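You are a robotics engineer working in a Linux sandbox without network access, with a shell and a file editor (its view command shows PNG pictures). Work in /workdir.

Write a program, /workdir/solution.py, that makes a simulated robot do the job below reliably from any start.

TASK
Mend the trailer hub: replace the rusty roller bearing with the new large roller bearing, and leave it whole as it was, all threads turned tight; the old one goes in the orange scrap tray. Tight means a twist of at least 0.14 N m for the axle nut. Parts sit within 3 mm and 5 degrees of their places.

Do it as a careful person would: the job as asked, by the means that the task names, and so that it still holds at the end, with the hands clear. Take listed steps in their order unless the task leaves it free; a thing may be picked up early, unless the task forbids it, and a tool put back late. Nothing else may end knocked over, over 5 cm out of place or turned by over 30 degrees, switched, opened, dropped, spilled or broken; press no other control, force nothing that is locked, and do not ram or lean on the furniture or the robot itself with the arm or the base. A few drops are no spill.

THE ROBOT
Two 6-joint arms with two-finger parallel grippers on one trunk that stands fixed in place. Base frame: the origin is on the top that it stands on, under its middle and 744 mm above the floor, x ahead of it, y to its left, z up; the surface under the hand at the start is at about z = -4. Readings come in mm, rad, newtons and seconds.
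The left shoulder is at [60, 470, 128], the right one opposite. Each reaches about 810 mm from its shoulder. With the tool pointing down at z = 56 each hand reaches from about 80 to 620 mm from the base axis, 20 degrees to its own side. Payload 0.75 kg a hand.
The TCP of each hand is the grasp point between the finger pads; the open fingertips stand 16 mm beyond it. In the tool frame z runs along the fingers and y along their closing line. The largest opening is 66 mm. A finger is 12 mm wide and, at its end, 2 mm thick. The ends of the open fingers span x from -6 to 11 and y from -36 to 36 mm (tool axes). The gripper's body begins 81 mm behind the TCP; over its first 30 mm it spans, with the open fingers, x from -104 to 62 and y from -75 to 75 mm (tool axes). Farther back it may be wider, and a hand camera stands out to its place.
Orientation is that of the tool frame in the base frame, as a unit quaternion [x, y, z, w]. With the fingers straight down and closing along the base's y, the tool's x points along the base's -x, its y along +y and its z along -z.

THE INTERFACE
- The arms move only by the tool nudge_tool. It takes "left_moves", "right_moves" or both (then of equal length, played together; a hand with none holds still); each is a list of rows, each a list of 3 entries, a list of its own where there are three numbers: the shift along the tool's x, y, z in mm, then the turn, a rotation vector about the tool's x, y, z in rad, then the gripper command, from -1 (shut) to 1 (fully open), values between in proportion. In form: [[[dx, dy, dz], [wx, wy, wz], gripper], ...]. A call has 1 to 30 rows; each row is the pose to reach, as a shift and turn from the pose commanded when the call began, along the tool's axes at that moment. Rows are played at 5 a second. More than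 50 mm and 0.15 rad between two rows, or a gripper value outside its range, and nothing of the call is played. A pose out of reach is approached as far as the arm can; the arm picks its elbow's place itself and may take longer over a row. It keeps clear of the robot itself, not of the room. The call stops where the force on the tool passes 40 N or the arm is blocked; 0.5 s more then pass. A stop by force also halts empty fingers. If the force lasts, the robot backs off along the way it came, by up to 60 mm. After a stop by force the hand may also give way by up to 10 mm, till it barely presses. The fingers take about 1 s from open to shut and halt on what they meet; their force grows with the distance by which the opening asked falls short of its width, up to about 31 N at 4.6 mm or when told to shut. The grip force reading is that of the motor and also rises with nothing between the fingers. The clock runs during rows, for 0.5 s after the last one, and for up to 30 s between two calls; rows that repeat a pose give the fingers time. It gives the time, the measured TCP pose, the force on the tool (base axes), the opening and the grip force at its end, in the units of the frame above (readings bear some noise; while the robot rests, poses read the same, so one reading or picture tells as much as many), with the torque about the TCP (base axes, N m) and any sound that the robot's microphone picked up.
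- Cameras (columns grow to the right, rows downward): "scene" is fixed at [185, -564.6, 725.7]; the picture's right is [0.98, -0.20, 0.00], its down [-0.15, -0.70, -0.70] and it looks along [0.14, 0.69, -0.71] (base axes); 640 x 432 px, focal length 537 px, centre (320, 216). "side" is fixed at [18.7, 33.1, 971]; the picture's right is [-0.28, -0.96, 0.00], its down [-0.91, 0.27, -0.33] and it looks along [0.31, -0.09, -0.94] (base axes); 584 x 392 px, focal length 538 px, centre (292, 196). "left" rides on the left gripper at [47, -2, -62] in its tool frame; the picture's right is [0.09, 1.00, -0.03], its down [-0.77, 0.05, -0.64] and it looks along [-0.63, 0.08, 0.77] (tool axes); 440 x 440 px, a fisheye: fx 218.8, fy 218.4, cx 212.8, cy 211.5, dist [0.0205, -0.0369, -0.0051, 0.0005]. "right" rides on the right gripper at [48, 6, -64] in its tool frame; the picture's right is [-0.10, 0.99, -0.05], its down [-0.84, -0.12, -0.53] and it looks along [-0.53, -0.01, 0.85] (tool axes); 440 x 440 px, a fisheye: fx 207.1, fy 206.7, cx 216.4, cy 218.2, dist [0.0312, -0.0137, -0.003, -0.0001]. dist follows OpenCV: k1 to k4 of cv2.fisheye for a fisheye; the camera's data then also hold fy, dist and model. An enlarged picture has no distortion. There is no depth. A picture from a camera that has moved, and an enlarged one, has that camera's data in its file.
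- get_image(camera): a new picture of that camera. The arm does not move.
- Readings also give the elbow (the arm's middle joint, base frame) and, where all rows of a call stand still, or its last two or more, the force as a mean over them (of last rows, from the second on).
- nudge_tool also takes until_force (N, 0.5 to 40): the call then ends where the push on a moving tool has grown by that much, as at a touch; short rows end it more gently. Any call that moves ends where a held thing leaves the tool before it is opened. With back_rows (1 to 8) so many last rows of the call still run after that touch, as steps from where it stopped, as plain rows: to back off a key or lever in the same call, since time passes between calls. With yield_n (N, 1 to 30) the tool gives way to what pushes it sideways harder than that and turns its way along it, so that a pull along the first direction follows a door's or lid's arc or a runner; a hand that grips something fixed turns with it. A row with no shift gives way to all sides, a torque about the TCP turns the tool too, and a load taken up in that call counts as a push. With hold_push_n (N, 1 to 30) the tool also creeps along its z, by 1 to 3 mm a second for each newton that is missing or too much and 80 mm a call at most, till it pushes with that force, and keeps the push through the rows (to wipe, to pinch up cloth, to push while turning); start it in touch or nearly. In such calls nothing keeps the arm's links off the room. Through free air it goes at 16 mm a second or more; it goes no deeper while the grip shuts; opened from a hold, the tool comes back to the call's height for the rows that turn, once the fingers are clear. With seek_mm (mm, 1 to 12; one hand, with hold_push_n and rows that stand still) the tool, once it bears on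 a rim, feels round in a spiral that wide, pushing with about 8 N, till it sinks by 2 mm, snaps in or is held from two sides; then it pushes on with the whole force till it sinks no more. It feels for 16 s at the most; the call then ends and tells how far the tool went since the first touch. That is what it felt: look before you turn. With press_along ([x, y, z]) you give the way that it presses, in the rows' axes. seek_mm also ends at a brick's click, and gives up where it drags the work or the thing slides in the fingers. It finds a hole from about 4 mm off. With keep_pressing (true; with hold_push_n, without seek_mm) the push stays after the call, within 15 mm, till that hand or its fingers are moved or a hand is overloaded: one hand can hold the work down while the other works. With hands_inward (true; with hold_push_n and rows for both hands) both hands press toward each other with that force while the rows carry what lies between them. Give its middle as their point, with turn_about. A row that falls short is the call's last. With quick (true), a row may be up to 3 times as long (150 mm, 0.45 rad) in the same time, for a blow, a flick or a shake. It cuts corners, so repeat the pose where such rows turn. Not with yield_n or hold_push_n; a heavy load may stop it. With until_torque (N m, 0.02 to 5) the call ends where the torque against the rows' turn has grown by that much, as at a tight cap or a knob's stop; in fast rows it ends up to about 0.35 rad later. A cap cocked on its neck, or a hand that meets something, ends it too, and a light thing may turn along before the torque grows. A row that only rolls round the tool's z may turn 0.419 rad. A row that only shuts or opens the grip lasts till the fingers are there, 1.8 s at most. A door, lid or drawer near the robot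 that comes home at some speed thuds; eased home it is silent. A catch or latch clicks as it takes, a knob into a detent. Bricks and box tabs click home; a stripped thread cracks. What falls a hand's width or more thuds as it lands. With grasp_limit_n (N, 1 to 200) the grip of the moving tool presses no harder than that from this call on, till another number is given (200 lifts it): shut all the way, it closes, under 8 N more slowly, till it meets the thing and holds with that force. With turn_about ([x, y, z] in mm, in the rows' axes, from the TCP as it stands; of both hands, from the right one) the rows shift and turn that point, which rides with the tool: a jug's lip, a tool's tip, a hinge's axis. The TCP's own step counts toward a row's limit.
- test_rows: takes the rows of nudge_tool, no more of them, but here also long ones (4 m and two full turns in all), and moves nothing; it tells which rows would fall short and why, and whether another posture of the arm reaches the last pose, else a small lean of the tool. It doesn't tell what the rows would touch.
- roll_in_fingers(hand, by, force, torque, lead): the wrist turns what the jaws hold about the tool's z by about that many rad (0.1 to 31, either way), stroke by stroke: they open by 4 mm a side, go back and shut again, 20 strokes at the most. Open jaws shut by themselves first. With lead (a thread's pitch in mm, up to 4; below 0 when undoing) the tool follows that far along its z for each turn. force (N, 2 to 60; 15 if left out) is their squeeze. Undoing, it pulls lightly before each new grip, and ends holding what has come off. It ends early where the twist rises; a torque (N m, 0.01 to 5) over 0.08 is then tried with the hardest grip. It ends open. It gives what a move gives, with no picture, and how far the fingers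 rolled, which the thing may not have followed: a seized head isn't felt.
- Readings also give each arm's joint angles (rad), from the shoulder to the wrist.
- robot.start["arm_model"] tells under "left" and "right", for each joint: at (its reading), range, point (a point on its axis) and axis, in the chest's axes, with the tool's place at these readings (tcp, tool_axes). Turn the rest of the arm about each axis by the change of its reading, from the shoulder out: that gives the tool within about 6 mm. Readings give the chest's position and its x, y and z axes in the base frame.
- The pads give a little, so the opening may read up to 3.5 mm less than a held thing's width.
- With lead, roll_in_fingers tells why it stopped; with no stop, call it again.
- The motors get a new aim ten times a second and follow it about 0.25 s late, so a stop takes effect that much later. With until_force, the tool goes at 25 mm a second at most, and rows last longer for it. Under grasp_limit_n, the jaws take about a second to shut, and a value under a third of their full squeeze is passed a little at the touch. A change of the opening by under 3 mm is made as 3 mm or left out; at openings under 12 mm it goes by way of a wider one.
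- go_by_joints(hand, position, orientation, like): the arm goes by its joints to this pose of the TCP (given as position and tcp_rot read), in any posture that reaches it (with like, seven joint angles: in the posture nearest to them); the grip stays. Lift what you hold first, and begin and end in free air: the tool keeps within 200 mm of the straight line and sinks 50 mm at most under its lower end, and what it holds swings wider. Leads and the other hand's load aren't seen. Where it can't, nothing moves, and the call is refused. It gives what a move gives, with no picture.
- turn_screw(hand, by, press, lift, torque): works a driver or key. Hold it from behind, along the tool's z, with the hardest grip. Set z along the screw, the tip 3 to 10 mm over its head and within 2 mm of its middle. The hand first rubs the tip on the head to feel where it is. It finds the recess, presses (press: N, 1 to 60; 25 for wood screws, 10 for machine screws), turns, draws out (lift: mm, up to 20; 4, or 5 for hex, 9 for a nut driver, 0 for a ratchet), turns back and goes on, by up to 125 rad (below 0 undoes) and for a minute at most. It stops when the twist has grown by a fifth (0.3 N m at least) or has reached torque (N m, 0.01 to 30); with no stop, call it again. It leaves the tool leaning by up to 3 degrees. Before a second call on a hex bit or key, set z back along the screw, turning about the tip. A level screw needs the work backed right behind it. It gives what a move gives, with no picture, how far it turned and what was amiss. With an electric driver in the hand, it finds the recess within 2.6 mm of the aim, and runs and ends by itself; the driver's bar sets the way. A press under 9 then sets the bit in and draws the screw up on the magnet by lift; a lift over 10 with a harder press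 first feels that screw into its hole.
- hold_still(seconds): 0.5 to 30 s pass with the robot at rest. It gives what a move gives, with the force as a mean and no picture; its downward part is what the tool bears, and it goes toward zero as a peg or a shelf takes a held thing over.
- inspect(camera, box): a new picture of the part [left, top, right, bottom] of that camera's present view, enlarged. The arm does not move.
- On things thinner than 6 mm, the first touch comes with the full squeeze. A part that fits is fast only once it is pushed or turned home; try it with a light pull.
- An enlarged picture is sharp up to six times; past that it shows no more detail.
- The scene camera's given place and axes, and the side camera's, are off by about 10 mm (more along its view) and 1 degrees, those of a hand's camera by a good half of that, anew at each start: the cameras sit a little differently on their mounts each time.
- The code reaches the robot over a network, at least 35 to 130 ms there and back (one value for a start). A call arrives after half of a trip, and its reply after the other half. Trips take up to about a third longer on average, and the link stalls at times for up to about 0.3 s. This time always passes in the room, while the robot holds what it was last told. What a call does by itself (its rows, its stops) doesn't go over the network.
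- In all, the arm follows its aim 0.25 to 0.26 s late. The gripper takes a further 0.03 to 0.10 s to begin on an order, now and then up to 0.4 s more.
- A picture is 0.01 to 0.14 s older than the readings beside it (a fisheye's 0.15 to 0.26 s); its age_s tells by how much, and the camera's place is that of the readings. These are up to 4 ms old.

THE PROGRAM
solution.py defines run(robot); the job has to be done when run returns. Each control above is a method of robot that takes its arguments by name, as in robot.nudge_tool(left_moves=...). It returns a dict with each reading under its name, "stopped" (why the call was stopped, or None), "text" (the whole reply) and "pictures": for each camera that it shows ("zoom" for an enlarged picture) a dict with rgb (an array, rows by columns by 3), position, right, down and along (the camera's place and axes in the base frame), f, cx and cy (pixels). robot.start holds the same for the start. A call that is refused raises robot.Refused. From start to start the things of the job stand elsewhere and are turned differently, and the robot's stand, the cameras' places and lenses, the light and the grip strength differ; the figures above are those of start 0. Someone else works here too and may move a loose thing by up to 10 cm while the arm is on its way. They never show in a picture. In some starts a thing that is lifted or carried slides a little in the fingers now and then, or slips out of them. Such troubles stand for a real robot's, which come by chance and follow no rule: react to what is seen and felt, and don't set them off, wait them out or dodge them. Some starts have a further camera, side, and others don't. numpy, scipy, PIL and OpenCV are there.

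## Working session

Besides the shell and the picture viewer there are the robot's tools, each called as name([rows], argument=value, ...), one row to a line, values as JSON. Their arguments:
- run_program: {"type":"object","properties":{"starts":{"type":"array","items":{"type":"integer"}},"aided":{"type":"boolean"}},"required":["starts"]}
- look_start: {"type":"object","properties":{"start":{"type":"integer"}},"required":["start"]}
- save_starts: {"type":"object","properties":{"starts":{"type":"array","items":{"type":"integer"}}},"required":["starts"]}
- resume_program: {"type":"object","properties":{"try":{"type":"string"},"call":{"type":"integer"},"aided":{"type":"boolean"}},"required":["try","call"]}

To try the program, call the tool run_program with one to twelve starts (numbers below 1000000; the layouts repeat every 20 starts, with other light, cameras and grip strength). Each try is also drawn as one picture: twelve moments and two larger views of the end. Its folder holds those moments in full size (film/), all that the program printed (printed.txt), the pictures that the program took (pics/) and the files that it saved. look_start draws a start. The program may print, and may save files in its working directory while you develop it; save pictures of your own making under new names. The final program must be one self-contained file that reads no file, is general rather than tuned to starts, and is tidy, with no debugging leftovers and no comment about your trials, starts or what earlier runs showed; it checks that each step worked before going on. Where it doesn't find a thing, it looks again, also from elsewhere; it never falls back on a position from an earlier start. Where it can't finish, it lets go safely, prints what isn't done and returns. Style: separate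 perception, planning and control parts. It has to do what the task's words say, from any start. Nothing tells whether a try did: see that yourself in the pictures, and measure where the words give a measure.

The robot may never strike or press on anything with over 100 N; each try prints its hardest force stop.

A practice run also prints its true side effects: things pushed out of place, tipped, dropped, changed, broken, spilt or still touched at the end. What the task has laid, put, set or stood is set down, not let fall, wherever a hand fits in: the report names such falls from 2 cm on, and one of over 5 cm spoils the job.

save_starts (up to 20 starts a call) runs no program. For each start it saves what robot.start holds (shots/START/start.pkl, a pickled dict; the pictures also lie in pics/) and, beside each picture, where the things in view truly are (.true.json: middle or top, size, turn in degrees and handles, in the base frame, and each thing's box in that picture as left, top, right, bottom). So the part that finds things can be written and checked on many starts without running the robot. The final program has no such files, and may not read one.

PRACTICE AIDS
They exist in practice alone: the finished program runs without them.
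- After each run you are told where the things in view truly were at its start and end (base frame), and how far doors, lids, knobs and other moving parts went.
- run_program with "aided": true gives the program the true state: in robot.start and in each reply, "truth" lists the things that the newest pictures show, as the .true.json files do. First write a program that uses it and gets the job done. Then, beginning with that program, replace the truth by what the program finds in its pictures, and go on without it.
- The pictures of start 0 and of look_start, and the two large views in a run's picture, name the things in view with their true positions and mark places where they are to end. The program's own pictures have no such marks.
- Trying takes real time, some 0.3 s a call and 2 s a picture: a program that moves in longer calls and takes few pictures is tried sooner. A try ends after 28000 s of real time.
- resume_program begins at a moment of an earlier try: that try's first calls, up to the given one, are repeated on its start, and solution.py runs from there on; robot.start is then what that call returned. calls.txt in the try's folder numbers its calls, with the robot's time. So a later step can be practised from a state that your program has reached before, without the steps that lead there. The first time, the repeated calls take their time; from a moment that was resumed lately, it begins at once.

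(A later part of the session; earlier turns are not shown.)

```bash
cd /workdir && cat src/30_shapes.py
```

```text
# =============================================================================
# Perception: fitting the outlines of turned parts to pictures
# =============================================================================


class Shape:
    """A turned part. Its outline lists (radius, height, marks) once round the section.

    The mark "o" tells that this corner shows as a circle. Of the face from it to the next
    corner, "|" tells that it shows against the background, "*" that it has the part's paint.
    """

    GRID = 8      # cells per mm of the section's raster
    PERIOD = 0.0  # the turn after which it looks the same again; zero if it is round

    def __init__(self, paint, outline):
        self.paint, self.outline = paint, outline
        self.corners = np.array([corner[:2] for corner in outline], float)
        self.radius, self.height = self.corners.max(0)
        section = np.zeros((int(self.height * self.GRID) + 8, int(self.radius * self.GRID) + 4), np.uint8)
        cv2.fillPoly(section, [np.round(self.corners * self.GRID + [0, 4]).astype(np.int32)], 1)
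        self.section = cv2.erode(section, np.ones((5, 5), np.uint8)) > 0
        rings, painted = [], []
        for a, b, (_, _, marks) in zip(self.corners, np.roll(self.corners, -1, 0), outline):
            count = int(np.linalg.norm(b - a) / 5) + 1
            for r, z in a + (np.arange(count)[:, None] + 0.5) / count * (b - a):
                rings.append(ring(r, z))
                painted.append("*" in marks)
        self.skin, self.painted = np.vstack(rings), np.repeat(painted, len(rings[0]))

    def contains(self, points):
        rows, columns = self.section.shape
        row = np.clip(np.round(points[..., 2] * self.GRID) + 4, 0, rows - 1)
        column = np.minimum(np.round(np.hypot(points[..., 0], points[..., 1]) * self.GRID), columns - 1)
        return self.section[row.astype(int), column.astype(int)]

    def edges(self, eye):
        """Points on the edges that may show from the eye, and the edges' directions."""
        points, directions = [np.zeros((0, 3))], [np.zeros((0, 3))]
        for k, (r, z, marks) in enumerate(self.outline):
            if "o" in marks:
                angles = np.linspace(0, 2 * np.pi, 60, endpoint=False)
                points.append(ring(r, z, angles))
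                directions.append(ring(1, 0, angles + np.pi / 2))
            if "|" in marks:
                r2, z2 = self.corners[(k + 1) % len(self.corners)]
                grazing = (r + (r2 - r) * (eye[2] - z) / (z2 - z)) / max(np.hypot(*eye[:2]), 1e-6)
                for side in (-1, 1) if abs(grazing) < 0.95 else ():
                    angle = np.arctan2(eye[1], eye[0]) + side * np.arccos(grazing)
                    a, b = ring(r, z, [angle]), ring(r2, z2, [angle])
                    points.append(a + np.linspace(0.15, 0.85, 6)[:, None] * (b - a))
                    directions.append(np.repeat(unit(b - a), 6, axis=0))
        return np.vstack(points), np.vstack(directions)


class NutShape(Shape):
    """A turned part with six flats; a corner lies on its x axis."""

    PERIOD = np.pi / 3

    def __init__(self, paint, outline):
        super().__init__(paint, outline)
        self.skin[:, :2] /= np.maximum(self._beyond_flats(self.skin), 1)[:, None]

    def _beyond_flats(self, points):
        normals = ring(1, 0, np.radians([30, 90, 150]))
        return np.abs(points @ normals.T).max(-1) / (self.radius * np.cos(np.pi / 6))

    def contains(self, points):
        return super().contains(points) & (self._beyond_flats(points) < 0.97)

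    def edges(self, eye):
        low, high = (ring(self.radius, z, np.arange(6) * self.PERIOD) for z in (0.5, self.height - 0.5))
        a, b = np.vstack([low, high, low]), np.vstack([np.roll(low, 1, 0), np.roll(high, 1, 0), high])
        points, directions = super().edges(eye)
        return (np.vstack([points] + [a + part * (b - a) for part in np.linspace(0.15, 0.85, 7)]),
                np.vstack([directions] + [unit(b - a)] * 7))


class HubShape(Shape):
    """A turned part with four wheel studs, one of them on its x axis."""

    PERIOD = np.pi / 2
    STUD_CIRCLE, STUD_RADIUS, STUD_TOP = 40.9, 3.6, 35.0

    def __init__(self, paint, outline):
        super().__init__(paint, outline)
        middles = ring(self.STUD_CIRCLE, 0, np.arange(4) * self.PERIOD)
        self.stud_tops = np.vstack([ring(self.STUD_RADIUS, self.STUD_TOP) + middle for middle in middles])
        self.skin = np.vstack([self.skin, self.stud_tops])
        self.painted = np.zeros(len(self.skin), bool)

    def edges(self, eye):
        points, directions = super().edges(eye)
        return np.vstack([points, self.stud_tops]), np.vstack([directions] + [np.cross(UP, ring(1, 0))] * 4)


@dataclass
class Body:
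    """A shape at a pose (that of the middle of its foot) and at the size of this start."""
    shape: Shape
    pose: Pose
    scale: float

    def place(self, points):
        return self.pose.apply(np.asarray(points, float) * self.scale)

    def own(self, points):
        return self.pose.inverse().apply(points) / self.scale

    def at(self, pose):
        return Body(self.shape, pose, self.scale)

    def shifted(self, by):
        return self.at(self.pose.shifted(by))

    def turned(self, rotation_vector, about=None):
        return self.at(self.pose.turned(rotation_vector, self.middle if about is None else about))

    def settled(self, ground):
        """The body at rest on this point: on its foot, its side or its head, whichever is nearest."""
        body = self.turned(unit(np.cross(self.pose.axis, UP)) * wrapped(self.pose.tilt, np.pi / 2))
        return body.shifted(ground - body.ground)

    @property
    def fallen(self):
        return self.pose.tilt > np.pi / 4

    @property
    def on_its_side(self):
        return abs(self.pose.tilt - np.pi / 2) < np.pi / 4

    @property
    def ground(self):
        """The point under its middle on which it would rest."""
        return self.middle - UP * (self.radius if self.on_its_side else self.shape.height * self.scale / 2)

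    @property
    def middle(self):
        return self.place(UP * self.shape.height / 2)

    @property
    def radius(self):
        return self.shape.radius * self.scale

    @property
    def skin(self):
        return self.place(self.shape.skin)

    def hull(self, margin):
        """Points all round it, about so far off."""
        outward = self.skin[::2] - self.middle
        return self.middle + outward + margin * unit(outward)

    def heights(self):
        """The z of its lowest and of its highest point."""
        r, z = self.shape.corners.T * self.scale
        along, across = self.pose.p[2] + z * self.pose.axis[2], r * np.sin(self.pose.tilt)
        return (along - across).min(), (along + across).max()


def in_sight(view, points, bodies):
    """Which points are in the picture and hidden by none of the bodies or fingers."""
    seen = view.shows(points) & ~behind_fingers(view, points, 1.5)
    steps = np.r_[np.arange(0.5, 8, 0.5), np.arange(8, 150, 2.0)]
    to_eye = view.pose.p - points
    distance = np.linalg.norm(to_eye, axis=1)
    way = points[:, None] + unit(to_eye)[:, None] * np.minimum(steps, distance[:, None])[..., None]
    for body in bodies:
        seen &= ~body.shape.contains(body.own(way)).any(1)
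    return seen


def visible_edges(view, body, others):
    """The body's edge points that the view shows (own axes), and their normals in the picture."""
    points, directions = body.shape.edges(body.own(view.pose.p))
    seen = in_sight(view, body.place(points), [body, *others])
    points, directions = points[seen], directions[seen]
    along = unit(view.project(body.place(points + 0.1 * directions)) - view.project(body.place(points)))
    return points, along[:, ::-1] * [1, -1]


def slopes(view, blur):
    """The picture's colour gradients: three channels across, then three down."""
    image = cv2.GaussianBlur(16 * np.sqrt(view.rgb.astype(np.float32) + 8), (0, 0), blur)
    gain = blur / 3.2
    return [cv2.Sobel(image, cv2.CV_32F, *order, scale=gain) for order in ((1, 0), (0, 1))]


def edge_strength(gradients, pixels, normals):
    """How strongly the picture changes across the edges, less what it does along them."""
    gx, gy = (sample(g, pixels) for g in gradients)
    nx, ny = normals[..., :1].astype(np.float32), normals[..., 1:].astype(np.float32)
    across = np.linalg.norm(gx * nx + gy * ny, axis=-1)
    along = np.linalg.norm(gx * ny - gy * nx, axis=-1)
    return across, np.maximum(across - 2 * along, 0)


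def nearest_edges(gradients, pixels, normals, span):
    """The offset along each normal to the likeliest edge, and how sure that edge is (0 to 1)."""
    offsets = np.arange(-np.ceil(span) - 1, np.ceil(span) + 2)
    across, clean = edge_strength(gradients, pixels[:, None] + offsets[:, None] * normals[:, None],
                                  normals[:, None])
    before, here, after = across[:, :-2], across[:, 1:-1], across[:, 2:]
    sureness = ((here >= before) & (here > after)) * clean[:, 1:-1] ** 2 / (clean[:, 1:-1] ** 2 + 50)
    fine = offsets[1:-1] + np.clip(0.5 * (before - after) / np.minimum(before - 2 * here + after, -1e-6), -1, 1)
    pick = np.arange(len(pixels)), (sureness * np.exp(-(fine / span) ** 2)).argmax(1)
    return fine[pick], sureness[pick]


def fit_bodies(views, build, doubt, others=()):
    """Find the x for which the edges of the bodies build(x) lie on those of the pictures.

    `doubt` tells how far each entry of x may lie from zero. Gives the bodies, and the
    share of their edge points that the pictures bear out.
    """
    x, doubt = np.zeros(len(doubt)), np.array(doubt, float)
    for reach in (2.5, 1.8, 1.2, 0.8, 0.5, 0.5):
        bodies, found, support = build(x), [], []
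        for view, (k, body) in itertools.product(views, enumerate(bodies)):
            points, normals = visible_edges(view, body, [*bodies[:k], *bodies[k + 1:], *others])
            if len(points):
                pixels = view.project(body.place(points))
                span = max(2.0, reach * view.pixels_per_mm(body.middle))
                offsets, sureness = nearest_edges(slopes(view, 1.2), pixels, normals, span)
                weights = np.sqrt(sureness / (1 + (2 * offsets / span) ** 2)) / (1.5 * span)
                found.append((view, k, points, normals, pixels + offsets[:, None] * normals, weights))
                support += list(sureness)

        def residual(y):
            moved = build(y)
            return np.concatenate([y / doubt] + [
                weights * np.sum((view.project(moved[k].place(points)) - goal) * normals, 1)
                for view, k, points, normals, goal, weights in found])

        x = gauss_newton(residual, x, 2)[0]
    return build(x), sum(support) / max(len(support), 40)


def fit_pose(views, body, doubt, others=(), axes=np.eye(3)):
    """Fit a body's pose. `doubt` gives mm along and degrees about the axes."""
    bodies, support = fit_bodies(
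        views, lambda x: [body.turned(axes @ np.radians(x[3:])).shifted(axes @ x[:3])], doubt, others)
    return bodies[0], support


def edge_scores(view, body, shifts, blur, others):
    """For trial shifts of the body: how well its edges show (0 to 1)."""
    points, normals = visible_edges(view, body, others)
    gradients = slopes(view, max(1, round(blur * view.pixels_per_mm(body.middle))))
    scores = []
    for some in np.array_split(shifts, len(shifts) // 1500 + 1):
        clean = edge_strength(gradients, view.project(body.place(points) + some[:, None]), normals)[1]
        scores.append((clean / (clean + 15)).sum(1) / max(len(points), 40))
    return np.concatenate(scores)


def paint_scores(view, body, shifts, others):
    """For trial shifts of the body: how much of its paint shows on it, and how much around it.

    Steel has no colour to look for, but a brass part that shows in its stead tells against it.
    """
    painted = body.skin[body.shape.painted]
    painted = painted[in_sight(view, painted, [body, *others])]
    outward = ring(1, 0) @ turn_onto(UP, unit(view.pose.p - body.middle)).T
    around = body.middle + outward * (((body.skin - body.middle) @ outward.T).max(0) + 4)[:, None]
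    steel = body.shape.paint == "steel"
    paint = paint_map(view, "brass" if steel else body.shape.paint)
    on, off = (sample(paint, view.project(points + shifts[:, None])).sum(1) / max(len(points), 8)
               for points in (painted, around))
    return (1 - 8 * on, 1.0) if steel else (on, off)


def best_trials(views, bodies, shifts, blur, others, count=1):
    """Try each of the bodies at each of the shifts; gives the best ones that lie apart."""
    scores = np.zeros((len(bodies), len(shifts)))
    for view, (k, body) in itertools.product(views, enumerate(bodies)):
        on, around = paint_scores(view, body, shifts, others)
        scores[k] += edge_scores(view, body, shifts, blur, others) + 0.4 * (on - around)
    best = []
    while len(best) < count and np.isfinite(scores).any():
        k, j = np.unravel_index(scores.argmax(), scores.shape)
        best.append(bodies[k].shifted(shifts[j]))
        scores[:, np.linalg.norm(shifts - shifts[j], axis=1) < 6 * blur] = -np.inf
    return best


@dataclass
class Sighting:
    body: Body
    support: float  # the share of its edges that show
    paint: float    # the share of its painted faces that have the paint

    @property
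    def sure(self):
        return self.support > 0.42 and self.paint > 0.25

    @property
    def worth(self):
        return self.support + min(self.paint, 0.4)


def likeliest(sightings, head_start):
    """The first sighting, unless another is better by so much."""
    return max(sightings, key=lambda sighting: sighting.worth + head_start * (sighting is sightings[0]))


def locate(views, bodies, shifts, step, doubt, others=(), axes=np.eye(3)):
    """Search for a part among trial poses and shifts that lie `step` apart, then fit it.

    The first of the bodies is the likeliest; another pose has to be clearly better.
    """
    sightings = []
    spin = min(bodies[0].shape.PERIOD / 2, np.radians(3 * doubt[5]))
    for body in [bodies[0], *best_trials(views, bodies, shifts, step / 2, others, 3)]:
        spins = [body.turned(body.pose.axis * angle) for angle in lattice([0, 0, spin], 0.08)[:, 2]]
        body = best_trials(views, spins, lattice([1, 1, 0], 1) * step / 3, 0.7, others)[0]
        body, support = fit_pose(views, body, doubt, others, axes)
        paint = np.mean([paint_scores(view, body, np.zeros((1, 3)), others)[0] for view in views])
        sightings.append(Sighting(body, support, paint))
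    return likeliest(sightings, 0.03)
```

```bash
cd /workdir && cat src/35_parts.py src/45_planning.py
```

```text
# =============================================================================
# Perception: the parts of the hub, and what lies where on the bench
# =============================================================================


@dataclass(eq=False)
class Part:
    """A part at its usual size; the size of this start is measured."""
    name: str
    shape: Shape
    seat: float    # the height of its foot over the table when it is in its place
    grip: float    # the height over its foot to which the fingertips go down
    width: float   # what the fingers read when they hold it
    weight: float


def large_bearing_shape(paint):
    return Shape(paint, [(9.8, 0, "o"), (16.5, 0, "*"), (21.7, 0, "o*"), (21.7, 1.7, "o"), (19.8, 14.3, "*"),
                         (19.8, 16, "o*"), (15.4, 16, "o"), (9.8, 16, "o")])


CAP = Part("dust cap", Shape("red", [(22.5, 0, "o*"), (24.6, 0, "o|*"), (24.6, 28.5, "o*"), (21.3, 33, "o*"),
                                     (0, 33, ""), (0, 26, ""), (6.5, 26, "o"), (8.5, 26, "o"), (22.5, 28, "")]),
           98.5, 11.0, 47.3, 0.3)
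NUT = Part("axle nut", NutShape("brass", [(8, 0, "o*"), (12.95, 0, "*"), (12.95, 11.4, "*"), (8, 11.4, "o")]),
           112.0, 2.5, 22.0, 0.2)
WASHER = Part("washer", Shape("steel", [(8.4, 0, "o"), (19.3, 0.3, "o"), (19.3, 4.5, "o*"), (8.4, 4.8, "o")]),
              107.2, 1.2, 37.5, 0.3)
SMALL = Part("small bearing", Shape("brass", [(9.8, 0, "o"), (12.5, 0, "*"), (16, 0, "o"), (17.8, 15.5, "*"),
                                              (17.8, 17.3, "o*"), (14, 17.3, "o"), (9.8, 17.3, "o")]),
             89.9, 9.5, 34.5, 0.5)
HUB = Part("hub", HubShape("steel", [(21, 0, "o"), (25.5, 0, "o"), (25.5, 7.5, ""), (52.4, 7.5, "o"),
                                     (52.4, 15.5, "o"), (25.5, 15.5, ""), (25.5, 53.8, "o"), (19.5, 53.8, "")]),
           42.5, 28.0, 50.5, 5.0)
RUSTY = Part("rusty bearing", large_bearing_shape("rust"), 38.6, 7.0, 41.7, 0.8)
NEW = Part("new bearing", large_bearing_shape("brass"), 38.6, 7.0, 41.7, 0.8)

SPINDLE = Shape("steel", [(0, 0, ""), (75, 0, ""), (75, 10, ""), (26, 12, ""), (26, 20, ""), (15, 25, ""),
                          (15, 38.6, ""), (9.3, 38.6, ""), (9.3, 102.7, ""), (7.4, 106, ""), (7.4, 120.8, ""),
                          (4.8, 122.7, ""), (4.8, 128.3, ""), (0, 128.3, "")])
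PITCH = 1.93         # of the axle's thread
THREAD_LENGTH = 11.0  # how far the nut runs on it
TRAY_FLOOR, TRAY_RIM = 4.0, 28.0
TRUNK = np.vstack([ring(60 if z < 60 else 35, z) for z in range(0, 300, 15)])  # the robot's own post

CELL = 2.5
CELLS = np.stack(np.meshgrid(np.arange(60, 560, CELL), np.arange(-480, 480, CELL), [0.0], indexing="ij"), -1)[:, :, 0]


def ways_to_lie(part, guess):
    """Lists of trial poses at the guess's place: upright or tilted, on its side, and on its head."""
    upright = guess.at(Pose(guess.ground)) if guess.fallen else guess
    if part is HUB:
        return [[upright]]
    ways = [[upright] + [upright.turned(tilt) for angle in (0.33, 0.66) for tilt in ring(angle, 0)[::3]],
            [upright.turned(tilt).settled(guess.ground) for tilt in ring(np.pi / 2, 0)]]
    if part not in (NUT, WASHER):
        ways.append([upright.turned([np.pi, 0, 0])])
    return ways


def seen_cells(view, z):
    """Which cells of the level at height z the view shows well, and their pixels."""
    points = CELLS + z * UP
    steep = unit(points - view.pose.p)[..., 2] < -0.35
    return view.shows(points, 6) & steep & ~behind_fingers(view, points, 6.0), view.project(points)


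def paint_on_level(views, paint, z, size):
    """For each cell of a level: the share of the views that show the paint around it."""
    votes, count = np.zeros((2,) + CELLS.shape[:2])
    for view in views:
        seen, pixels = seen_cells(view, z)
        votes += seen * sample(paint_map(view, paint), pixels)
        count += seen
    return cv2.blur(votes / (count + 2), (int(size / CELL) | 1,) * 2)


def peaks(values, z, count):
    """The places of the highest values that lie apart."""
    values = values.copy()
    for _ in range(count):
        place = CELLS.reshape(-1, 3)[values.argmax()] + z * UP
        values[level_distance(CELLS, place) < 60] = -np.inf
        yield place


def busy_cells(view, table):
    """Which cells of the table the view shows, and which of them have edges in them."""
    seen, pixels = seen_cells(view, table)
    contrast = np.linalg.norm(np.dstack(slopes(view, 1.2)), axis=-1)
    return seen, seen & (sample(contrast, pixels) > 22)


def assembled_hub(foot, scale, heading, cap_rise=0.0, hub_shift=(0.0, 0.0)):
    return [Body(SPINDLE, Pose(foot), scale),
            Body(CAP.shape, Pose(foot + UP * (CAP.seat * scale + cap_rise)), scale),
            Body(HUB.shape, Pose(foot + np.r_[hub_shift, HUB.seat * scale], turn(heading * UP)), scale)]


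def measure_hub(views, spindle, reach):
    """Fit the assembled hub near an estimate. Gives the spindle, the cap and the hub, or None."""
    _, cap, _ = assembled_hub(spindle.pose.p, spindle.scale, 0.0)
    found = locate(views, [cap], lattice([reach] * 3, 2.5), 2.5, [3, 3, 3, 0.01, 0.01, 0.01])
    if found.paint < 0.5:
        return None
    top = found.body.place(UP * CAP.shape.height)
    trials = [assembled_hub(top - UP * (CAP.seat + CAP.shape.height) * scale, scale, heading)[2]
              for scale in np.arange(0.92, 1.09, 0.02) for heading in np.arange(0, HUB.shape.PERIOD, 0.1)]
    hub = best_trials(views, trials, np.zeros((1, 3)), 1.2, [found.body])[0]
    foot, heading = hub.pose.p - UP * HUB.seat * hub.scale, hub.pose.heading
    bodies, support = fit_bodies(
        views, lambda x: assembled_hub(foot + x[:3], hub.scale + x[3] / 100, heading + x[4] / 50, x[5], x[6:]),
        [3, 3, 5, 3, 5, 0.4, 0.7, 0.7])
    DEV['fits'].append(([getattr(v,'k',0) for v in views], bodies, support)); print('hub', bodies[0].pose.p, round(bodies[0].scale, 3), round(support, 2))  #DBG
    return bodies if support > 0.35 else None


@dataclass
class Tray:
    pose: Pose  # the middle of its floor; y runs along its longer side
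    size: np.ndarray

    @property
    def floor(self):
        return self.pose.apply(lattice([*self.size / 2 - 10, 0], 10.0))

    @property
    def skin(self):
        round_about = ring(1, 0, np.linspace(0, 2 * np.pi, 96))
        wall = round_about / np.abs(round_about).max(1, keepdims=True) * np.r_[self.size / 2 - 1.5, 0]
        return self.pose.apply(np.vstack([wall + UP * z for z in (5, 15, TRAY_RIM - TRAY_FLOOR)]))


def find_tray(view, table):
    """The orange tray, if the view shows the whole of it."""
    seen, pixels = seen_cells(view, table + TRAY_RIM)
    orange = (seen & (sample(paint_map(view, "orange"), pixels) > 0.4)).astype(np.uint8)
    orange = cv2.morphologyEx(orange, cv2.MORPH_CLOSE, np.ones((5, 5), np.uint8))
    for outline in cv2.findContours(orange, cv2.RETR_EXTERNAL, cv2.CHAIN_APPROX_NONE)[0]:
        points = CELLS[outline[:, 0, 1], outline[:, 0, 0], :2].astype(np.float32)
        middle, size, degrees = cv2.minAreaRect(points)
        heading = np.radians(degrees + 90 * (size[0] > size[1]))
        size = np.sort(size)
        if 80 < size[0] < 120 and 100 < size[1] < 145 and cv2.contourArea(points) > 0.7 * size.prod():
            return Tray(Pose([*middle, table + TRAY_FLOOR], turn(heading * UP)), size)
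    return None


class Bench:
    """What is known of the things on the bench."""

    def __init__(self, worker, spindle, cap, hub, survey, room_points):
        self.worker = worker  # the arm that works at the spindle
        self.spindle, self.scale, self.table = spindle, spindle.scale, spindle.pose.p[2]
        self.hub_heading = hub.pose.heading
        self.bodies = {RUSTY: self.seated(RUSTY), HUB: hub, NUT: self.seated(NUT), CAP: cap}
        self.bodies.update({part: self.in_hub(part) for part in (SMALL, WASHER)})
        self.lost = set()  # parts that are not known to be where they were last seen
        self.busy = self._busy_in_most(survey)
        self.clutter = self._other_things(room_points)
        place = next(peaks(paint_on_level(survey, "orange", self.table + 15, 80), self.table + TRAY_FLOOR, 1))
        self.tray = Tray(Pose(place), np.array([140.0, 140.0]))
        brass = paint_on_level(survey, "brass", self.table + 14, 40) * paint_on_level(survey, "mat", self.table, 90)
        self.bodies[NEW] = Body(NEW.shape, Pose(next(peaks(brass, self.table, 1))), self.scale)
        self.lost.add(NEW)
        for place, radius in ((spindle.pose.p, 85), (self.tray.pose.p, 85), (self.bodies[NEW].pose.p, 35)):
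            self.clutter = self.clutter[level_distance(self.clutter, place) > radius]

    def _busy_in_most(self, views):
        seen, busy = np.sum([busy_cells(view, self.table) for view in views], axis=0)
        return (busy > 0.4 * seen) | (seen < 2)

    def _other_things(self, points):
        points = points[(points[:, 2] > self.table + 10) & (points[:, 2] < 280)
                        & (level_distance(points, self.spindle.pose.p) < 550)]
        points = np.unique(np.round(points / 4), axis=0) * 4
        return points[KDTree(points).query_ball_point(points, 25, return_length=True) > 4]

    @property
    def spindle_top(self):
        return self.spindle.heights()[1]

    def seated(self, part, rise=0.0):
        """The part in its place on the spindle, or so far above it."""
        foot = self.spindle.place(UP * part.seat) + rise * UP
        return Body(part.shape, Pose(foot, turn(self.hub_heading * UP)), self.scale)

    def in_hub(self, part):
        """The part in its place on the hub, wherever that is."""
        hub = self.bodies[HUB]
        return Body(part.shape, Pose(hub.place(UP * (part.seat - HUB.seat)), hub.pose.R), self.scale)

    def rise(self, part):
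        return self.bodies[part].middle[2] - self.seated(part).middle[2]

    def on_spindle(self, part):
        return level_distance(self.bodies[part].middle, self.spindle.pose.p) < 15

    def on_hub(self, part):
        hub = self.bodies[HUB]
        return part is not HUB and level_distance(self.bodies[part].middle, hub.middle) < hub.radius

    def in_tray(self, part):
        place = self.tray.pose.inverse().apply(self.bodies[part].ground)
        return bool(np.all(np.abs(place) < np.r_[self.tray.size / 2 - 10, 12]))

    @property
    def riders(self):
        """What lies true on the hub, and so goes where that goes."""
        play = 15.0 if self.on_spindle(HUB) and self.rise(HUB) < 10 else 3.5
        return [part for part in (SMALL, WASHER) if part not in self.lost
                and np.linalg.norm(self.bodies[part].middle - self.in_hub(part).middle) < play]

    def load(self, part):
        """The part and what rides on it."""
        return [part, *self.riders] if part is HUB else [part]

    def top(self, part):
        return max(self.bodies[own].heights()[1] for own in self.load(part))

    def put(self, part, body):
        riders = self.load(part)[1:]
        self.bodies[part] = body
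        self.bodies.update({rider: self.in_hub(rider) for rider in riders})
        self.lost.discard(part)

    def note_fall(self, part):
        """A fallen part is likeliest to be straight below, but it has to be looked for."""
        body = self.bodies[part]
        ground = self.seated(part).ground if self.on_spindle(part) else np.r_[body.middle[:2], self.table]
        self.put(part, body.settled(ground))
        self.lost.add(part)

    def others(self, part, place):
        """The bodies that may hide some of the part if it is at this place."""
        known = [body for other, body in self.bodies.items() if other is not part and other not in self.lost]
        return [body for body in [self.spindle, *known] if level_distance(body.middle, place) < 120]

    def obstacles(self, part):
        """Points on everything but the part and what rides on it."""
        skins = [body.skin for other, body in self.bodies.items() if other not in self.load(part)]
        return np.vstack([TRUNK, self.spindle.skin, self.tray.skin, self.clutter, *skins])


# =============================================================================
# Planning: grips, ways and places
# =============================================================================

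HAND_BOXES = [((-108, -78, -200), (66, 78, -74)),  # the gripper's body
              ((28, -24, -80), (70, 28, -52))]     # its camera
STROKE = 2.62        # a stroke of the wrist runs from this yaw to the opposite one
SWING = 0.7          # how far the tool can lean with its fingertips at the table
LIFT_MARGIN = 12.0   # how high above the spindle's top a part is moved sideways ...
CARRY_HEIGHT = 42.0  # ... and above the table
HUB_REACH = 495.0    # farther out than this, the shoulder is too weak to raise the hand with the hub


def clearance(tool, opening, points):
    """How near the hand comes to the points; below zero it hits them."""
    own = tool.inverse().apply(points)
    gaps = [np.maximum(low - own, own - high) for low, high in HAND_BOXES]
    gaps += [own @ normals.T - reaches for normals, reaches in finger_wedges(opening)]
    return min(gap.max(1).min() for gap in gaps)


def clearance_under(body, points):
    """How near a carried body comes to the points."""
    return np.maximum(level_distance(points, body.middle) - body.radius, body.heights()[0] - points[:, 2]).min()


def opening_for(part, scale):
    return min(part.width * scale + 18, FULL_OPENING)


def vantage(arm, point, height, yaw=0.0, back=0.0):
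    """A pose that shows the point, with the fingertips so high over it and so far short of it."""
    heading = arm.bearing_to(point) + yaw
    return arm.within_reach(tool_at(point + ring(-back, height, [heading])[0], heading))


def rest_pose(arm):
    return tool_at(np.array([250, 370 * SIDE[arm.hand], 235]), -0.4 * SIDE[arm.hand])


def holding_upright(grasp, foot, heading):
    """The tool's pose that holds a part upright on this foot. `grasp` is its pose in the tool."""
    tool = Pose(foot) @ grasp.inverse()
    return tool.turned(UP * (heading - tool.heading), foot)


def holding_on_spindle(arm, bench, part, grasp, z):
    """The tool's pose that holds a part on the spindle's axis; the hub gets its old turn back."""
    foot = bench.spindle.pose.at_height(z).p
    heading = arm.bearing_to(foot)
    if part is HUB:
        exact = bench.hub_heading + grasp.inverse().heading
        heading = exact if abs(wrapped(exact - heading)) < 1.9 else heading + wrapped(exact - heading, np.pi / 2)
    return holding_upright(grasp, foot, heading)


def grip_headings(part, body, bearing):
    """The tool's headings at which the fingers close across the part's axis, on flats and between studs."""
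    period = part.shape.PERIOD
    if body.on_its_side:
        headings = np.arctan2(*body.pose.axis[1::-1]) + np.array([0.0, np.pi])
    elif period:
        phases = [0.0] if part is NUT else period / 2 + np.array([-0.25, 0.0, 0.25])
        headings = body.pose.heading + np.add.outer(np.arange(0, 6.2, period), phases).ravel()
    else:
        headings = bearing + np.arange(-2.4, 2.5, 0.2)
    yaws = wrapped(headings - bearing)
    return bearing + yaws[np.abs(yaws) < STROKE + 0.1]


def plan_grip(arm, bench, part, leans=np.arange(0, SWING, 0.08), least_room=0.0):
    """The best pose for gripping the part where it is, or None.

    The tool leans where the arm would else be too short or too weak to hold the part over the spindle.
    """
    body, obstacles = bench.bodies[part], bench.obstacles(part)
    point = body.middle - 3 * UP * body.on_its_side if body.fallen else body.place(UP * part.grip)
    bearing = arm.bearing_to(point)
    slides = part not in (CAP, NUT) and not body.fallen
    options = []
    for heading, lean in itertools.product(grip_headings(part, body, bearing), leans):
        poses = [tool_at(point, heading, lean), tool_at(point + 10 * UP, heading, lean)]
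        if slides and (arm is bench.worker or bench.on_spindle(part)):
            grasp = poses[0].inverse() @ body.pose
            poses.append(holding_on_spindle(arm, bench, part, grasp, bench.spindle_top + LIFT_MARGIN))
        lever = max(level_distance(pose.apply(-100 * UP), arm.chain.shoulder) for pose in poses)
        strain = max(lever - HUB_REACH, 0) * (part is HUB)
        askew = max(abs(poses[0].R[:, 1] @ body.pose.axis) - 0.07, 0)
        from_its_foot = body.on_its_side and poses[0].axis @ body.pose.axis > 0.3
        room = 15.0 if bench.on_spindle(part) else clearance(poses[0], opening_for(part, bench.scale), obstacles)
        if room > least_room and not from_its_foot:
            cost = abs(heading - bearing) + 8 * abs(lean) + 0.4 * max(15 - room, 0) + 0.2 * strain + 20 * askew
            options.append((cost, poses))
    for _, poses in sorted(options, key=lambda option: option[0]):
        if all(arm.reaches(pose, 0.7 if slides else 0.42, 0.6 if body.fallen else 0.15) for pose in poses):
            return poses[0]
    return None


def plan_way(arm, bench, part, goal):
    """The corners of a way to the goal that runs just high enough to clear everything."""
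    start, obstacles = arm.pose, bench.obstacles(part)
    opening = max(arm.opening, arm.asked_opening)

    def room(tool):
        if part is None:
            return clearance(tool, opening, obstacles)
        body = bench.bodies[part]
        return min(clearance(tool, opening, obstacles),
                   clearance_under(body.at(tool @ start.inverse() @ body.pose), obstacles) + 4 - part.weight)

    for z in np.arange(bench.table + 40, 250, 6):
        ends = [pose.at_height(max(pose.p[2], z)) for pose in (start, goal)]
        if all(room(tool) > 15 for tool in arm.poses_between(*ends, np.linspace(0, 1, 21))):
            break
    return [end for end, pose in zip(ends, (start, goal)) if z > pose.p[2] + 2] + [goal]


def free_places(bench, radius, arms, taken):
    """Places on the table, in reach of the arms, with room for a thing and the fingers; the best first."""
    spindle = bench.spindle.pose.p
    busy = cv2.blur(bench.busy.astype(float), (int(2 * (radius + 10) / CELL) | 1,) * 2)
    room = KDTree(taken[:, :2]).query(CELLS[..., :2], distance_upper_bound=200)[0] - radius
    cost = level_distance(CELLS, spindle) / 100 + 6 * busy + (np.maximum(55 - room, 0) / 20) ** 2
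    beyond = [CELLS[..., 0] - spindle[0] - 20, np.abs(CELLS[..., 1]) + radius - 340,
              70 + radius - CELLS[..., 0], 160 - level_distance(CELLS, np.zeros(3))]
    beyond += [np.abs(level_distance(CELLS, arm.chain.shoulder) - 395) - 155 + 1.2 * radius for arm in arms]
    cost += np.maximum(beyond, 0).sum(0) / 15
    return peaks(-cost, bench.table, 16)


def plan_parking(bench, part, arms, to_pass_on):
    """Where to set a part aside. Room is kept for the hub, and for passing parts between the arms."""
    taken = np.vstack([bench.obstacles(part), bench.tray.floor])
    if part is HUB or bench.on_spindle(HUB):
        place = next(free_places(bench, bench.bodies[HUB].radius, [bench.worker], taken))
        if part is HUB and not to_pass_on:
            return place
        taken = np.vstack([taken] + [place + ring(radius, 0) for radius in (10, 30, 54)])
    place = next(free_places(bench, bench.bodies[part if to_pass_on else NEW].radius, arms, taken))
    if to_pass_on:
        return place
    taken = np.vstack([taken, place + ring(22, 0)])
    return next(free_places(bench, bench.bodies[part].radius, [bench.worker], taken))


def plan_leaning_release(arm, bench, part, grasp, lean):
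    """The pose with this lean that sets the held part down, if it can be, where the tool may lean either way."""
    body, taken = bench.bodies[part], np.vstack([bench.obstacles(part), bench.tray.floor])

    def room(tool):
        return min(clearance(tool, FULL_OPENING, taken), 40) if arm.reaches(tool, wrist=0.7) else 0

    options = []
    for rank, place in enumerate(free_places(bench, body.radius, [arm], taken)):
        for heading in arm.bearing_to(place) + np.arange(-2.4, 2.5, 0.2):
            rooms = {own: room(tool_at(place + 8 * UP, heading, own)) for own in (lean, -SWING, SWING)}
            if rooms[lean] > 15:
                cost = 3 * rank + 3 * abs(heading - arm.pose.heading) - sum(max(own, 0) for own in rooms.values())
                options.append((cost, tool_at(place, heading, lean)))
    if not options:
        raise Failure(f"there is no room to turn the {part.name} over")
    tool = min(options, key=lambda option: option[0])[1]
    return tool.shifted(UP * (bench.table - body.at(tool @ grasp).heights()[0]))


def plan_release(arm, bench, part, grasp, foot):
    """The tool's heading for setting a held part down: clear of other things, and with little turning."""
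    obstacles, opening = bench.obstacles(part), opening_for(part, bench.scale)
    bearing = arm.bearing_to(foot)
    easy = wrapped(arm.pose.heading - bearing) if part is HUB else 0.0

    def cost(yaw):
        tool = holding_upright(grasp, foot, bearing + yaw)
        return (abs(yaw - easy) + 0.4 * max(15 - clearance(tool, opening, obstacles), 0)
                + 10 * (not arm.reaches(tool.shifted(20 * UP))))

    return bearing + min([easy, *np.arange(-2.4, 2.5, 0.3)], key=cost)


def in_work_area(bench, arms, places):
    """Which places a hand can look at from close by without meeting the robot or what stands behind the hub."""
    reach = np.min([level_distance(places, arm.chain.shoulder) for arm in arms], axis=0)
    return ((reach > 220) & (reach < 640) & (level_distance(places, np.zeros(3)) > 110)
            & (places[..., 0] > 60) & (places[..., 0] < bench.spindle.pose.p[0] + 140))


def clear_vantage(arm, bench, point, yaw, least_height):
    """The lowest pose clear of everything from which the hand's camera shows the point aslant."""
    obstacles = bench.obstacles(None)
    for height in np.arange(least_height, 200, 10):
        pose = vantage(arm, point, height, yaw, 25 + height / 5)
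        if clearance(pose.shifted(-15 * UP), 0.0, obstacles) > 5 and clearance(pose, FULL_OPENING, obstacles) > 15:
            break
    return pose
```

```bash
cd /workdir && cat src/50_control.py
```

```text
# =============================================================================
# Control: the arms
# =============================================================================


STIFFNESS = np.array([43, 350, 250, 78, 37, 10.4])  # of the joints, in N m per rad
SHOULDER_PACE = 0.05  # the shoulder's longest step in a row; under a load it is slower


class Arm:
    """What is known of one arm: its readings, its errors and what it was last told."""

    def __init__(self, hand, start):
        self.hand = hand
        self.chain = Chain(start["arm_model"][hand], np.array(start["chest position"]))
        self.given_mount = self.chain.tool.inverse() @ View(start["pictures"][hand]).pose
        self.offsets, self.mount, self.shift = np.zeros(6), self.given_mount, np.zeros(3)
        self.gains = np.ones(3)
        self.learnt_leads = np.zeros((2, 6))
        self.load = 0.0
        self.read(start)
        self.asked_opening = self.opening
        self.forget_aim()

    def forget_aim(self):
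        """At the start and after a stop, the arm's aim is only known to lie near its readings."""
        self.aim, self.aim_known = self.q.copy(), False

    def read(self, reply):
        name = self.hand + "_"
        q = np.array(reply[name + "joint angles"])[self.chain.joints]
        tool, jacobian = self.chain.forward(q)
        axes = Rotation.from_quat(reply[name + "tcp_rot"]).as_matrix()
        miss = np.r_[reply[name + "position"] - tool.p, turn_of(axes @ tool.R.T)]
        trust = np.repeat([0.004, 0.8], 3)
        self.q = q + np.linalg.lstsq(np.vstack([trust[:, None] * jacobian, np.eye(6)]),
                                     np.r_[trust * miss, np.zeros(6)], rcond=None)[0]
        self.opening = reply[name + "gripper_width"]
        self.force = np.array(reply[name + "wrist_force"])
        self.torque = np.array(reply[name + "torque"])

    def pose_at(self, q):
        return self.chain.forward(q + self.offsets)[0].shifted(self.shift)

    @property
    def pose(self):
        """Where the tool truly is."""
        return self.pose_at(self.q)

    def joints_for(self, pose, near=None, elbow=0.29):
        """The readings at which the tool truly has this pose; None if it is out of reach."""
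        q = self.chain.solve(pose.shifted(-self.shift), (self.q if near is None else near) + self.offsets)
        if q is None:
            return None
        q -= self.offsets
        low, high = self.chain.limits.T
        return q if q[2] > elbow and np.all((q > low + 0.03) & (q < high - 0.03)) else None

    def bearing_to(self, point):
        x, y = (np.asarray(point)[:2] - self.chain.shoulder[:2])
        return np.arctan2(y, x)

    def yaw(self, pose):
        """How far a tool pose is turned from facing away from the shoulder."""
        return wrapped(pose.heading - self.bearing_to(pose.p))

    def reaches(self, pose, elbow=0.7, wrist=0.15):
        """Whether the arm can take this pose clear of its own foot, with elbow and wrist bent by so much."""
        if abs(self.yaw(pose)) > 2.75 or level_distance(pose.p, self.chain.shoulder) < 150:
            return False
        side = SIDE[self.hand]
        usual = np.array([-side * self.bearing_to(pose.p), 0.4, 1.3, 0.0, 1.4, side * self.yaw(pose)])
        q = self.joints_for(pose, usual, elbow)
        return q is not None and q[4] > wrist

    def within_reach(self, pose):
        """The pose, with the wrist drawn toward the shoulder as far as is needed to reach it."""
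        across = np.cross(unit((pose.p - self.chain.shoulder) * [1, 1, 0]), UP)
        for lean in np.arange(0, 0.9, 0.03):
            leaning = pose.turned(across * lean, pose.apply(PAD))
            if self.reaches(leaning, 0.36):
                return leaning
        raise Failure(f"the {self.hand} hand cannot reach {np.round(pose.p)}")

    def lift_per_newton(self, q):
        """The change of the joints' aims that makes the tool bear upward with one newton."""
        return self.chain.forward(q + self.offsets)[1][2] / 1000 / STIFFNESS

    def leads(self, q):
        """How far each joint's aim must lead it against friction and weight (back, forth)."""
        reach = np.linalg.norm((self.chain.forward(q)[0].p - self.chain.shoulder)[:2])
        usual = [[-2.5, -0.085 * reach, -13, -2, -3, -2], [2.5, 4 - 0.02 * reach, 0, 2, 3, 2]]
        return np.array(usual) / 1000 + np.outer([2.3, 0.8], self.load * self.lift_per_newton(q)) + self.learnt_leads

    def aims_along(self, path):
        """Joint aims that take the sticking joints along a path, and each joint's last way."""
        aims, aim, q, ways = [], self.aim.copy(), self.q.copy(), np.full(6, -1)
        for wanted in path:
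            moving = np.abs(wanted - q) > 0.0007
            ways[moving] = (wanted > q)[moving]
            q[moving] = wanted[moving]
            aim = np.where(moving, wanted + self.leads(wanted)[ways, np.arange(6)], aim)
            aims.append(aim)
        return aims, ways

    def learn_leads(self, ways, before):
        change = self.aim - self.q - self.leads(self.q)
        for joint, way in enumerate(ways):
            if way >= 0 and abs(self.q[joint] - before[joint]) > 0.004:
                self.learnt_leads[way, joint] += 0.3 * change[way, joint]
                self.learnt_leads[1 - way, joint] += 0.15 * change[way, joint]

    def in_short_steps(self, aims):
        """The aims, with more put between those that lie too far apart for one row."""
        steps = [self.aim]
        for aim in aims:
            move = self.chain.forward(steps[-1])[0].inverse() @ self.chain.forward(aim)[0]
            count = int(max(np.linalg.norm(move.p) / 45, np.linalg.norm(turn_of(move.R)) / 0.146)) + 1
            steps += list(np.linspace(steps[-1], aim, count + 1)[1:])
        return steps[1:]

    def rows(self, aims):
        origin = self.chain.forward(self.aim)[0].inverse()
        steps = [origin @ self.chain.forward(aim)[0] for aim in aims]
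        grip = float(np.clip(2 * self.asked_opening / FULL_OPENING - 1, -1, 1))
        return [[step.p.tolist(), turn_of(step.R).tolist(), grip] for step in steps]

    def _turn_between(self, begin, goal):
        """The turn about the vertical, the way round that the wrist can go, and the tip that remains."""
        spin = self.yaw(goal) - self.yaw(begin) + self.bearing_to(goal.p) - self.bearing_to(begin.p)
        return spin * UP, turn_of(turn(-spin * UP) @ goal.R @ begin.R.T)

    def poses_between(self, begin, goal, parts):
        """Poses that take the fingertips straight from one pose to another."""
        spin, tip = self._turn_between(begin, goal)
        for part in parts:
            R = turn(part * spin) @ turn(part * tip) @ begin.R
            yield Pose((1 - part) * begin.apply(PAD) + part * goal.apply(PAD) - R @ PAD, R)

    def straight_path(self, goal, pace, turning_pace):
        """Joint angles that take the fingertips straight to the goal, easing in and out."""
        begin = self.pose
        spin, tip = np.linalg.norm(self._turn_between(begin, goal), axis=1)
        length = max(np.linalg.norm(goal.apply(PAD) - begin.apply(PAD)) / pace, np.hypot(spin, 1.4 * tip) / turning_pace)
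        steps = np.ones(int(np.ceil(length + 1e-6)))
        if length > 0.5:
            steps = np.r_[0.5, steps[1:], 0.5, 0.2]
        path = [self.q]
        for pose in self.poses_between(begin, goal, np.cumsum(steps) / steps.sum()):
            q = self.joints_for(pose, path[-1], min(0.2, self.q[2] - 0.02))
            q = self.joints_for(self.within_reach(pose), path[-1]) if q is None else q
            if q is None:
                raise Failure(f"the {self.hand} hand finds no way to {np.round(goal.p)}")
            rows = int(abs(q[1] - path[-1][1]) * (1 + self.load / 2) / SHOULDER_PACE) + 1
            path += list(np.linspace(path[-1], q, rows + 1)[1:])
        return path[1:]


class Rig:
    """Moves the arms and takes pictures, all in true (calibrated) poses."""

    def __init__(self, robot):
        self.robot = robot
        self.arms = {hand: Arm(hand, robot.start) for hand in HANDS}
        self.lenses = {hand: View(robot.start["pictures"][hand]) for hand in HANDS}
        self.at_rest = True
        self.zoom_gains = np.ones(3)  # enlarged pictures have a colour cast of their own
        self.clip_sounds = []        # a clip pops as it lets go, and snaps as it takes

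    def call(self, name, **arguments):
        try:
            reply = getattr(self.robot, name)(**arguments)
        except self.robot.Refused as refusal:
            raise Failure(f"{name} was refused: {refusal}") from refusal
        if "left_position" in reply:
            for arm in self.arms.values():
                arm.read(reply)
        self.clip_sounds += re.findall("pop|snap", str(reply.get("heard")))
        return reply

    def play(self, aims, **options):
        """Send joint aims ({arm: [aim, ...]}) as rows. Gives why it stopped, or None."""
        aims = {arm: arm.in_short_steps(own) for arm, own in aims.items()}
        count = max(map(len, aims.values()))
        for first in range(0, count, 30):
            rows = range(first, min(first + 30, count))
            chunk = {arm: [own[min(k, len(own) - 1)] for k in rows] for arm, own in aims.items()}
            moves = {arm.hand + "_moves": arm.rows(own) for arm, own in chunk.items()}
            reply = self.call("nudge_tool", **moves, **options)
            stopped = reply["stopped"] or ("a row fell short" if "out of reach" in reply["text"] else None)
            self.at_rest = False
            for arm, own in chunk.items():
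                arm.aim = own[-1]
            if stopped:
                for arm in chunk:
                    arm.forget_aim()
                return stopped
        return None

    def glide(self, goals, pace=30.0, free=True, turning_pace=0.135, **options):
        """Move tools ({arm: pose}) straight. `free` tells that they touch nothing at the end."""
        plans = {arm: arm.aims_along(arm.straight_path(goal, pace, turning_pace)) for arm, goal in goals.items()}
        before = {arm: arm.q for arm in goals}
        stopped = self.play({arm: aims for arm, (aims, _) in plans.items()}, **options)
        if free and not stopped:
            for arm, (_, ways) in plans.items():
                arm.learn_leads(ways, before[arm])
        return stopped

    def trim(self, arm, place, point=PAD, within=0.6, height=1.0, tries=10):
        """Edge a point of the tool to a place by the three joints that take the finest steps."""
        for _ in range(tries):
            tool = arm.pose
            miss = place - tool.apply(point)
            if np.linalg.norm(miss[:2]) < within and abs(miss[2]) < height:
                return True
            jacobian = arm.chain.forward(arm.q + arm.offsets)[1]
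            rates = jacobian[:3] + np.cross(jacobian[3:].T, tool.R @ point).T
            step = np.zeros(6)
            if abs(miss[2]) < height:
                step[[0, 4]] = np.linalg.solve(rates[:2, [0, 4]], miss[:2])
            else:
                step[[0, 2, 4]] = np.linalg.solve(rates[:, [0, 2, 4]], miss)
            step *= np.abs(step) * np.linalg.norm(rates, axis=0) > within / 2
            step *= min(0.7, 0.03 / (np.abs(step).max() + 1e-9))
            leads = arm.leads(arm.q)
            taut = arm.q + leads.mean(0) + 0.25 * np.sign(step) * np.ptp(leads, axis=0)
            aim = np.where((taut - arm.aim) * step > 0, taut, arm.aim) + step
            if self.play({arm: [aim]}):
                break
        return False

    def restate_aim(self, arm):
        """Tell the arm in free air to stay, so that its aim is exactly known again."""
        aim = arm.q + (arm.leads(arm.q) - arm.learnt_leads).mean(0)
        pose = arm.chain.forward(aim)[0]
        self.call("go_by_joints", hand=arm.hand, position=pose.p.tolist(),
                  orientation=Rotation.from_matrix(pose.R).as_quat().tolist(),
                  like=np.insert(aim, 2, 0.0).tolist())
        arm.aim, arm.aim_known, self.at_rest = aim, True, False

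    def bear(self, arm, force):
        """Pull the tool up (or, below zero, press it down) with about this force where it stands."""
        aim = arm.q + arm.leads(arm.q).mean(0) + force * arm.lift_per_newton(arm.q)
        return self.play({arm: list(np.linspace(arm.aim, aim, 3)[1:])})

    def set_fingers(self, arm, opening, **options):
        arm.asked_opening = min(opening, FULL_OPENING)
        self.play({arm: [arm.aim] * 2}, **options)

    def look(self, arm, around=None):
        """A hand camera's picture with its true pose; an enlarged one if points to show are given."""
        if not self.at_rest:
            self.call("hold_still", seconds=0.6)
            self.at_rest = True
        box = None if around is None else self.lenses[arm.hand].box_around(around, arm.pose @ arm.mount)
        if box is None:
            view = View(self.call("get_image", camera=arm.hand)["pictures"][arm.hand])
        else:
            view = View(self.call("inspect", camera=arm.hand, box=box)["pictures"]["zoom"])
        correction = arm.pose @ arm.chain.forward(arm.q)[0].inverse()
        view.tool = correction @ view.pose @ arm.given_mount.inverse()
        view.pose, view.opening = view.tool @ arm.mount, arm.opening
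        view.gains = arm.gains if box is None else self.zoom_gains
        return view


# Poses of the right hand for the calibration (the left takes them mirrored, one later):
# x, distance from the middle, z, heading, lean and sway in degrees.
SURVEY = [(300, 110, 200, 0, 0, 0), (300, 260, 250, 60, 20, 0), (200, 110, 215, 0, 28, 0),
          (250, 250, 200, -55, 0, 0), (300, 120, 200, -25, -18, 0), (330, 260, 200, 100, 0, 0),
          (260, 110, 210, 30, 0, 18), (200, 250, 210, 10, 12, -20), (270, 120, 205, -50, 8, 12),
          (340, 260, 200, 45, -16, 0), (310, 120, 205, 55, 22, 0), (290, 250, 215, -10, 5, 22)]


def calibrate(rig):
    """Look at the room from many poses and work out where the hands truly are."""
    arms = list(rig.arms.values())
    calibration = Calibration({arm.hand: arm.given_mount for arm in arms})
    for arm in arms:
        rig.restate_aim(arm)
    for k in range(len(SURVEY)):
        goals = {}
        for arm in arms:
            side = SIDE[arm.hand]
            x, y, z, *angles = SURVEY[(k + (side > 0)) % len(SURVEY)]
            goals[arm] = Pose([x, side * y, z], tool_axes(*np.radians(angles) * [-side, 1, -side]))
        rig.glide(goals)
        for arm in arms:
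            view = rig.look(arm)
            calibration.add(Shot(arm.hand, view, arm.chain, arm.chain.solve(view.tool, arm.q)))
    calibration.solve()
    for arm in arms:
        arm.offsets, arm.mount, arm.shift = calibration.result(arm.hand)
        arm.gains = white_balance([shot.view for shot in calibration.shots if shot.hand == arm.hand])
    for shot in calibration.shots:
        arm = rig.arms[shot.hand]
        shot.view.tool = arm.pose_at(shot.q)
        shot.view.pose, shot.view.gains = shot.view.tool @ arm.mount, arm.gains
    return calibration
```

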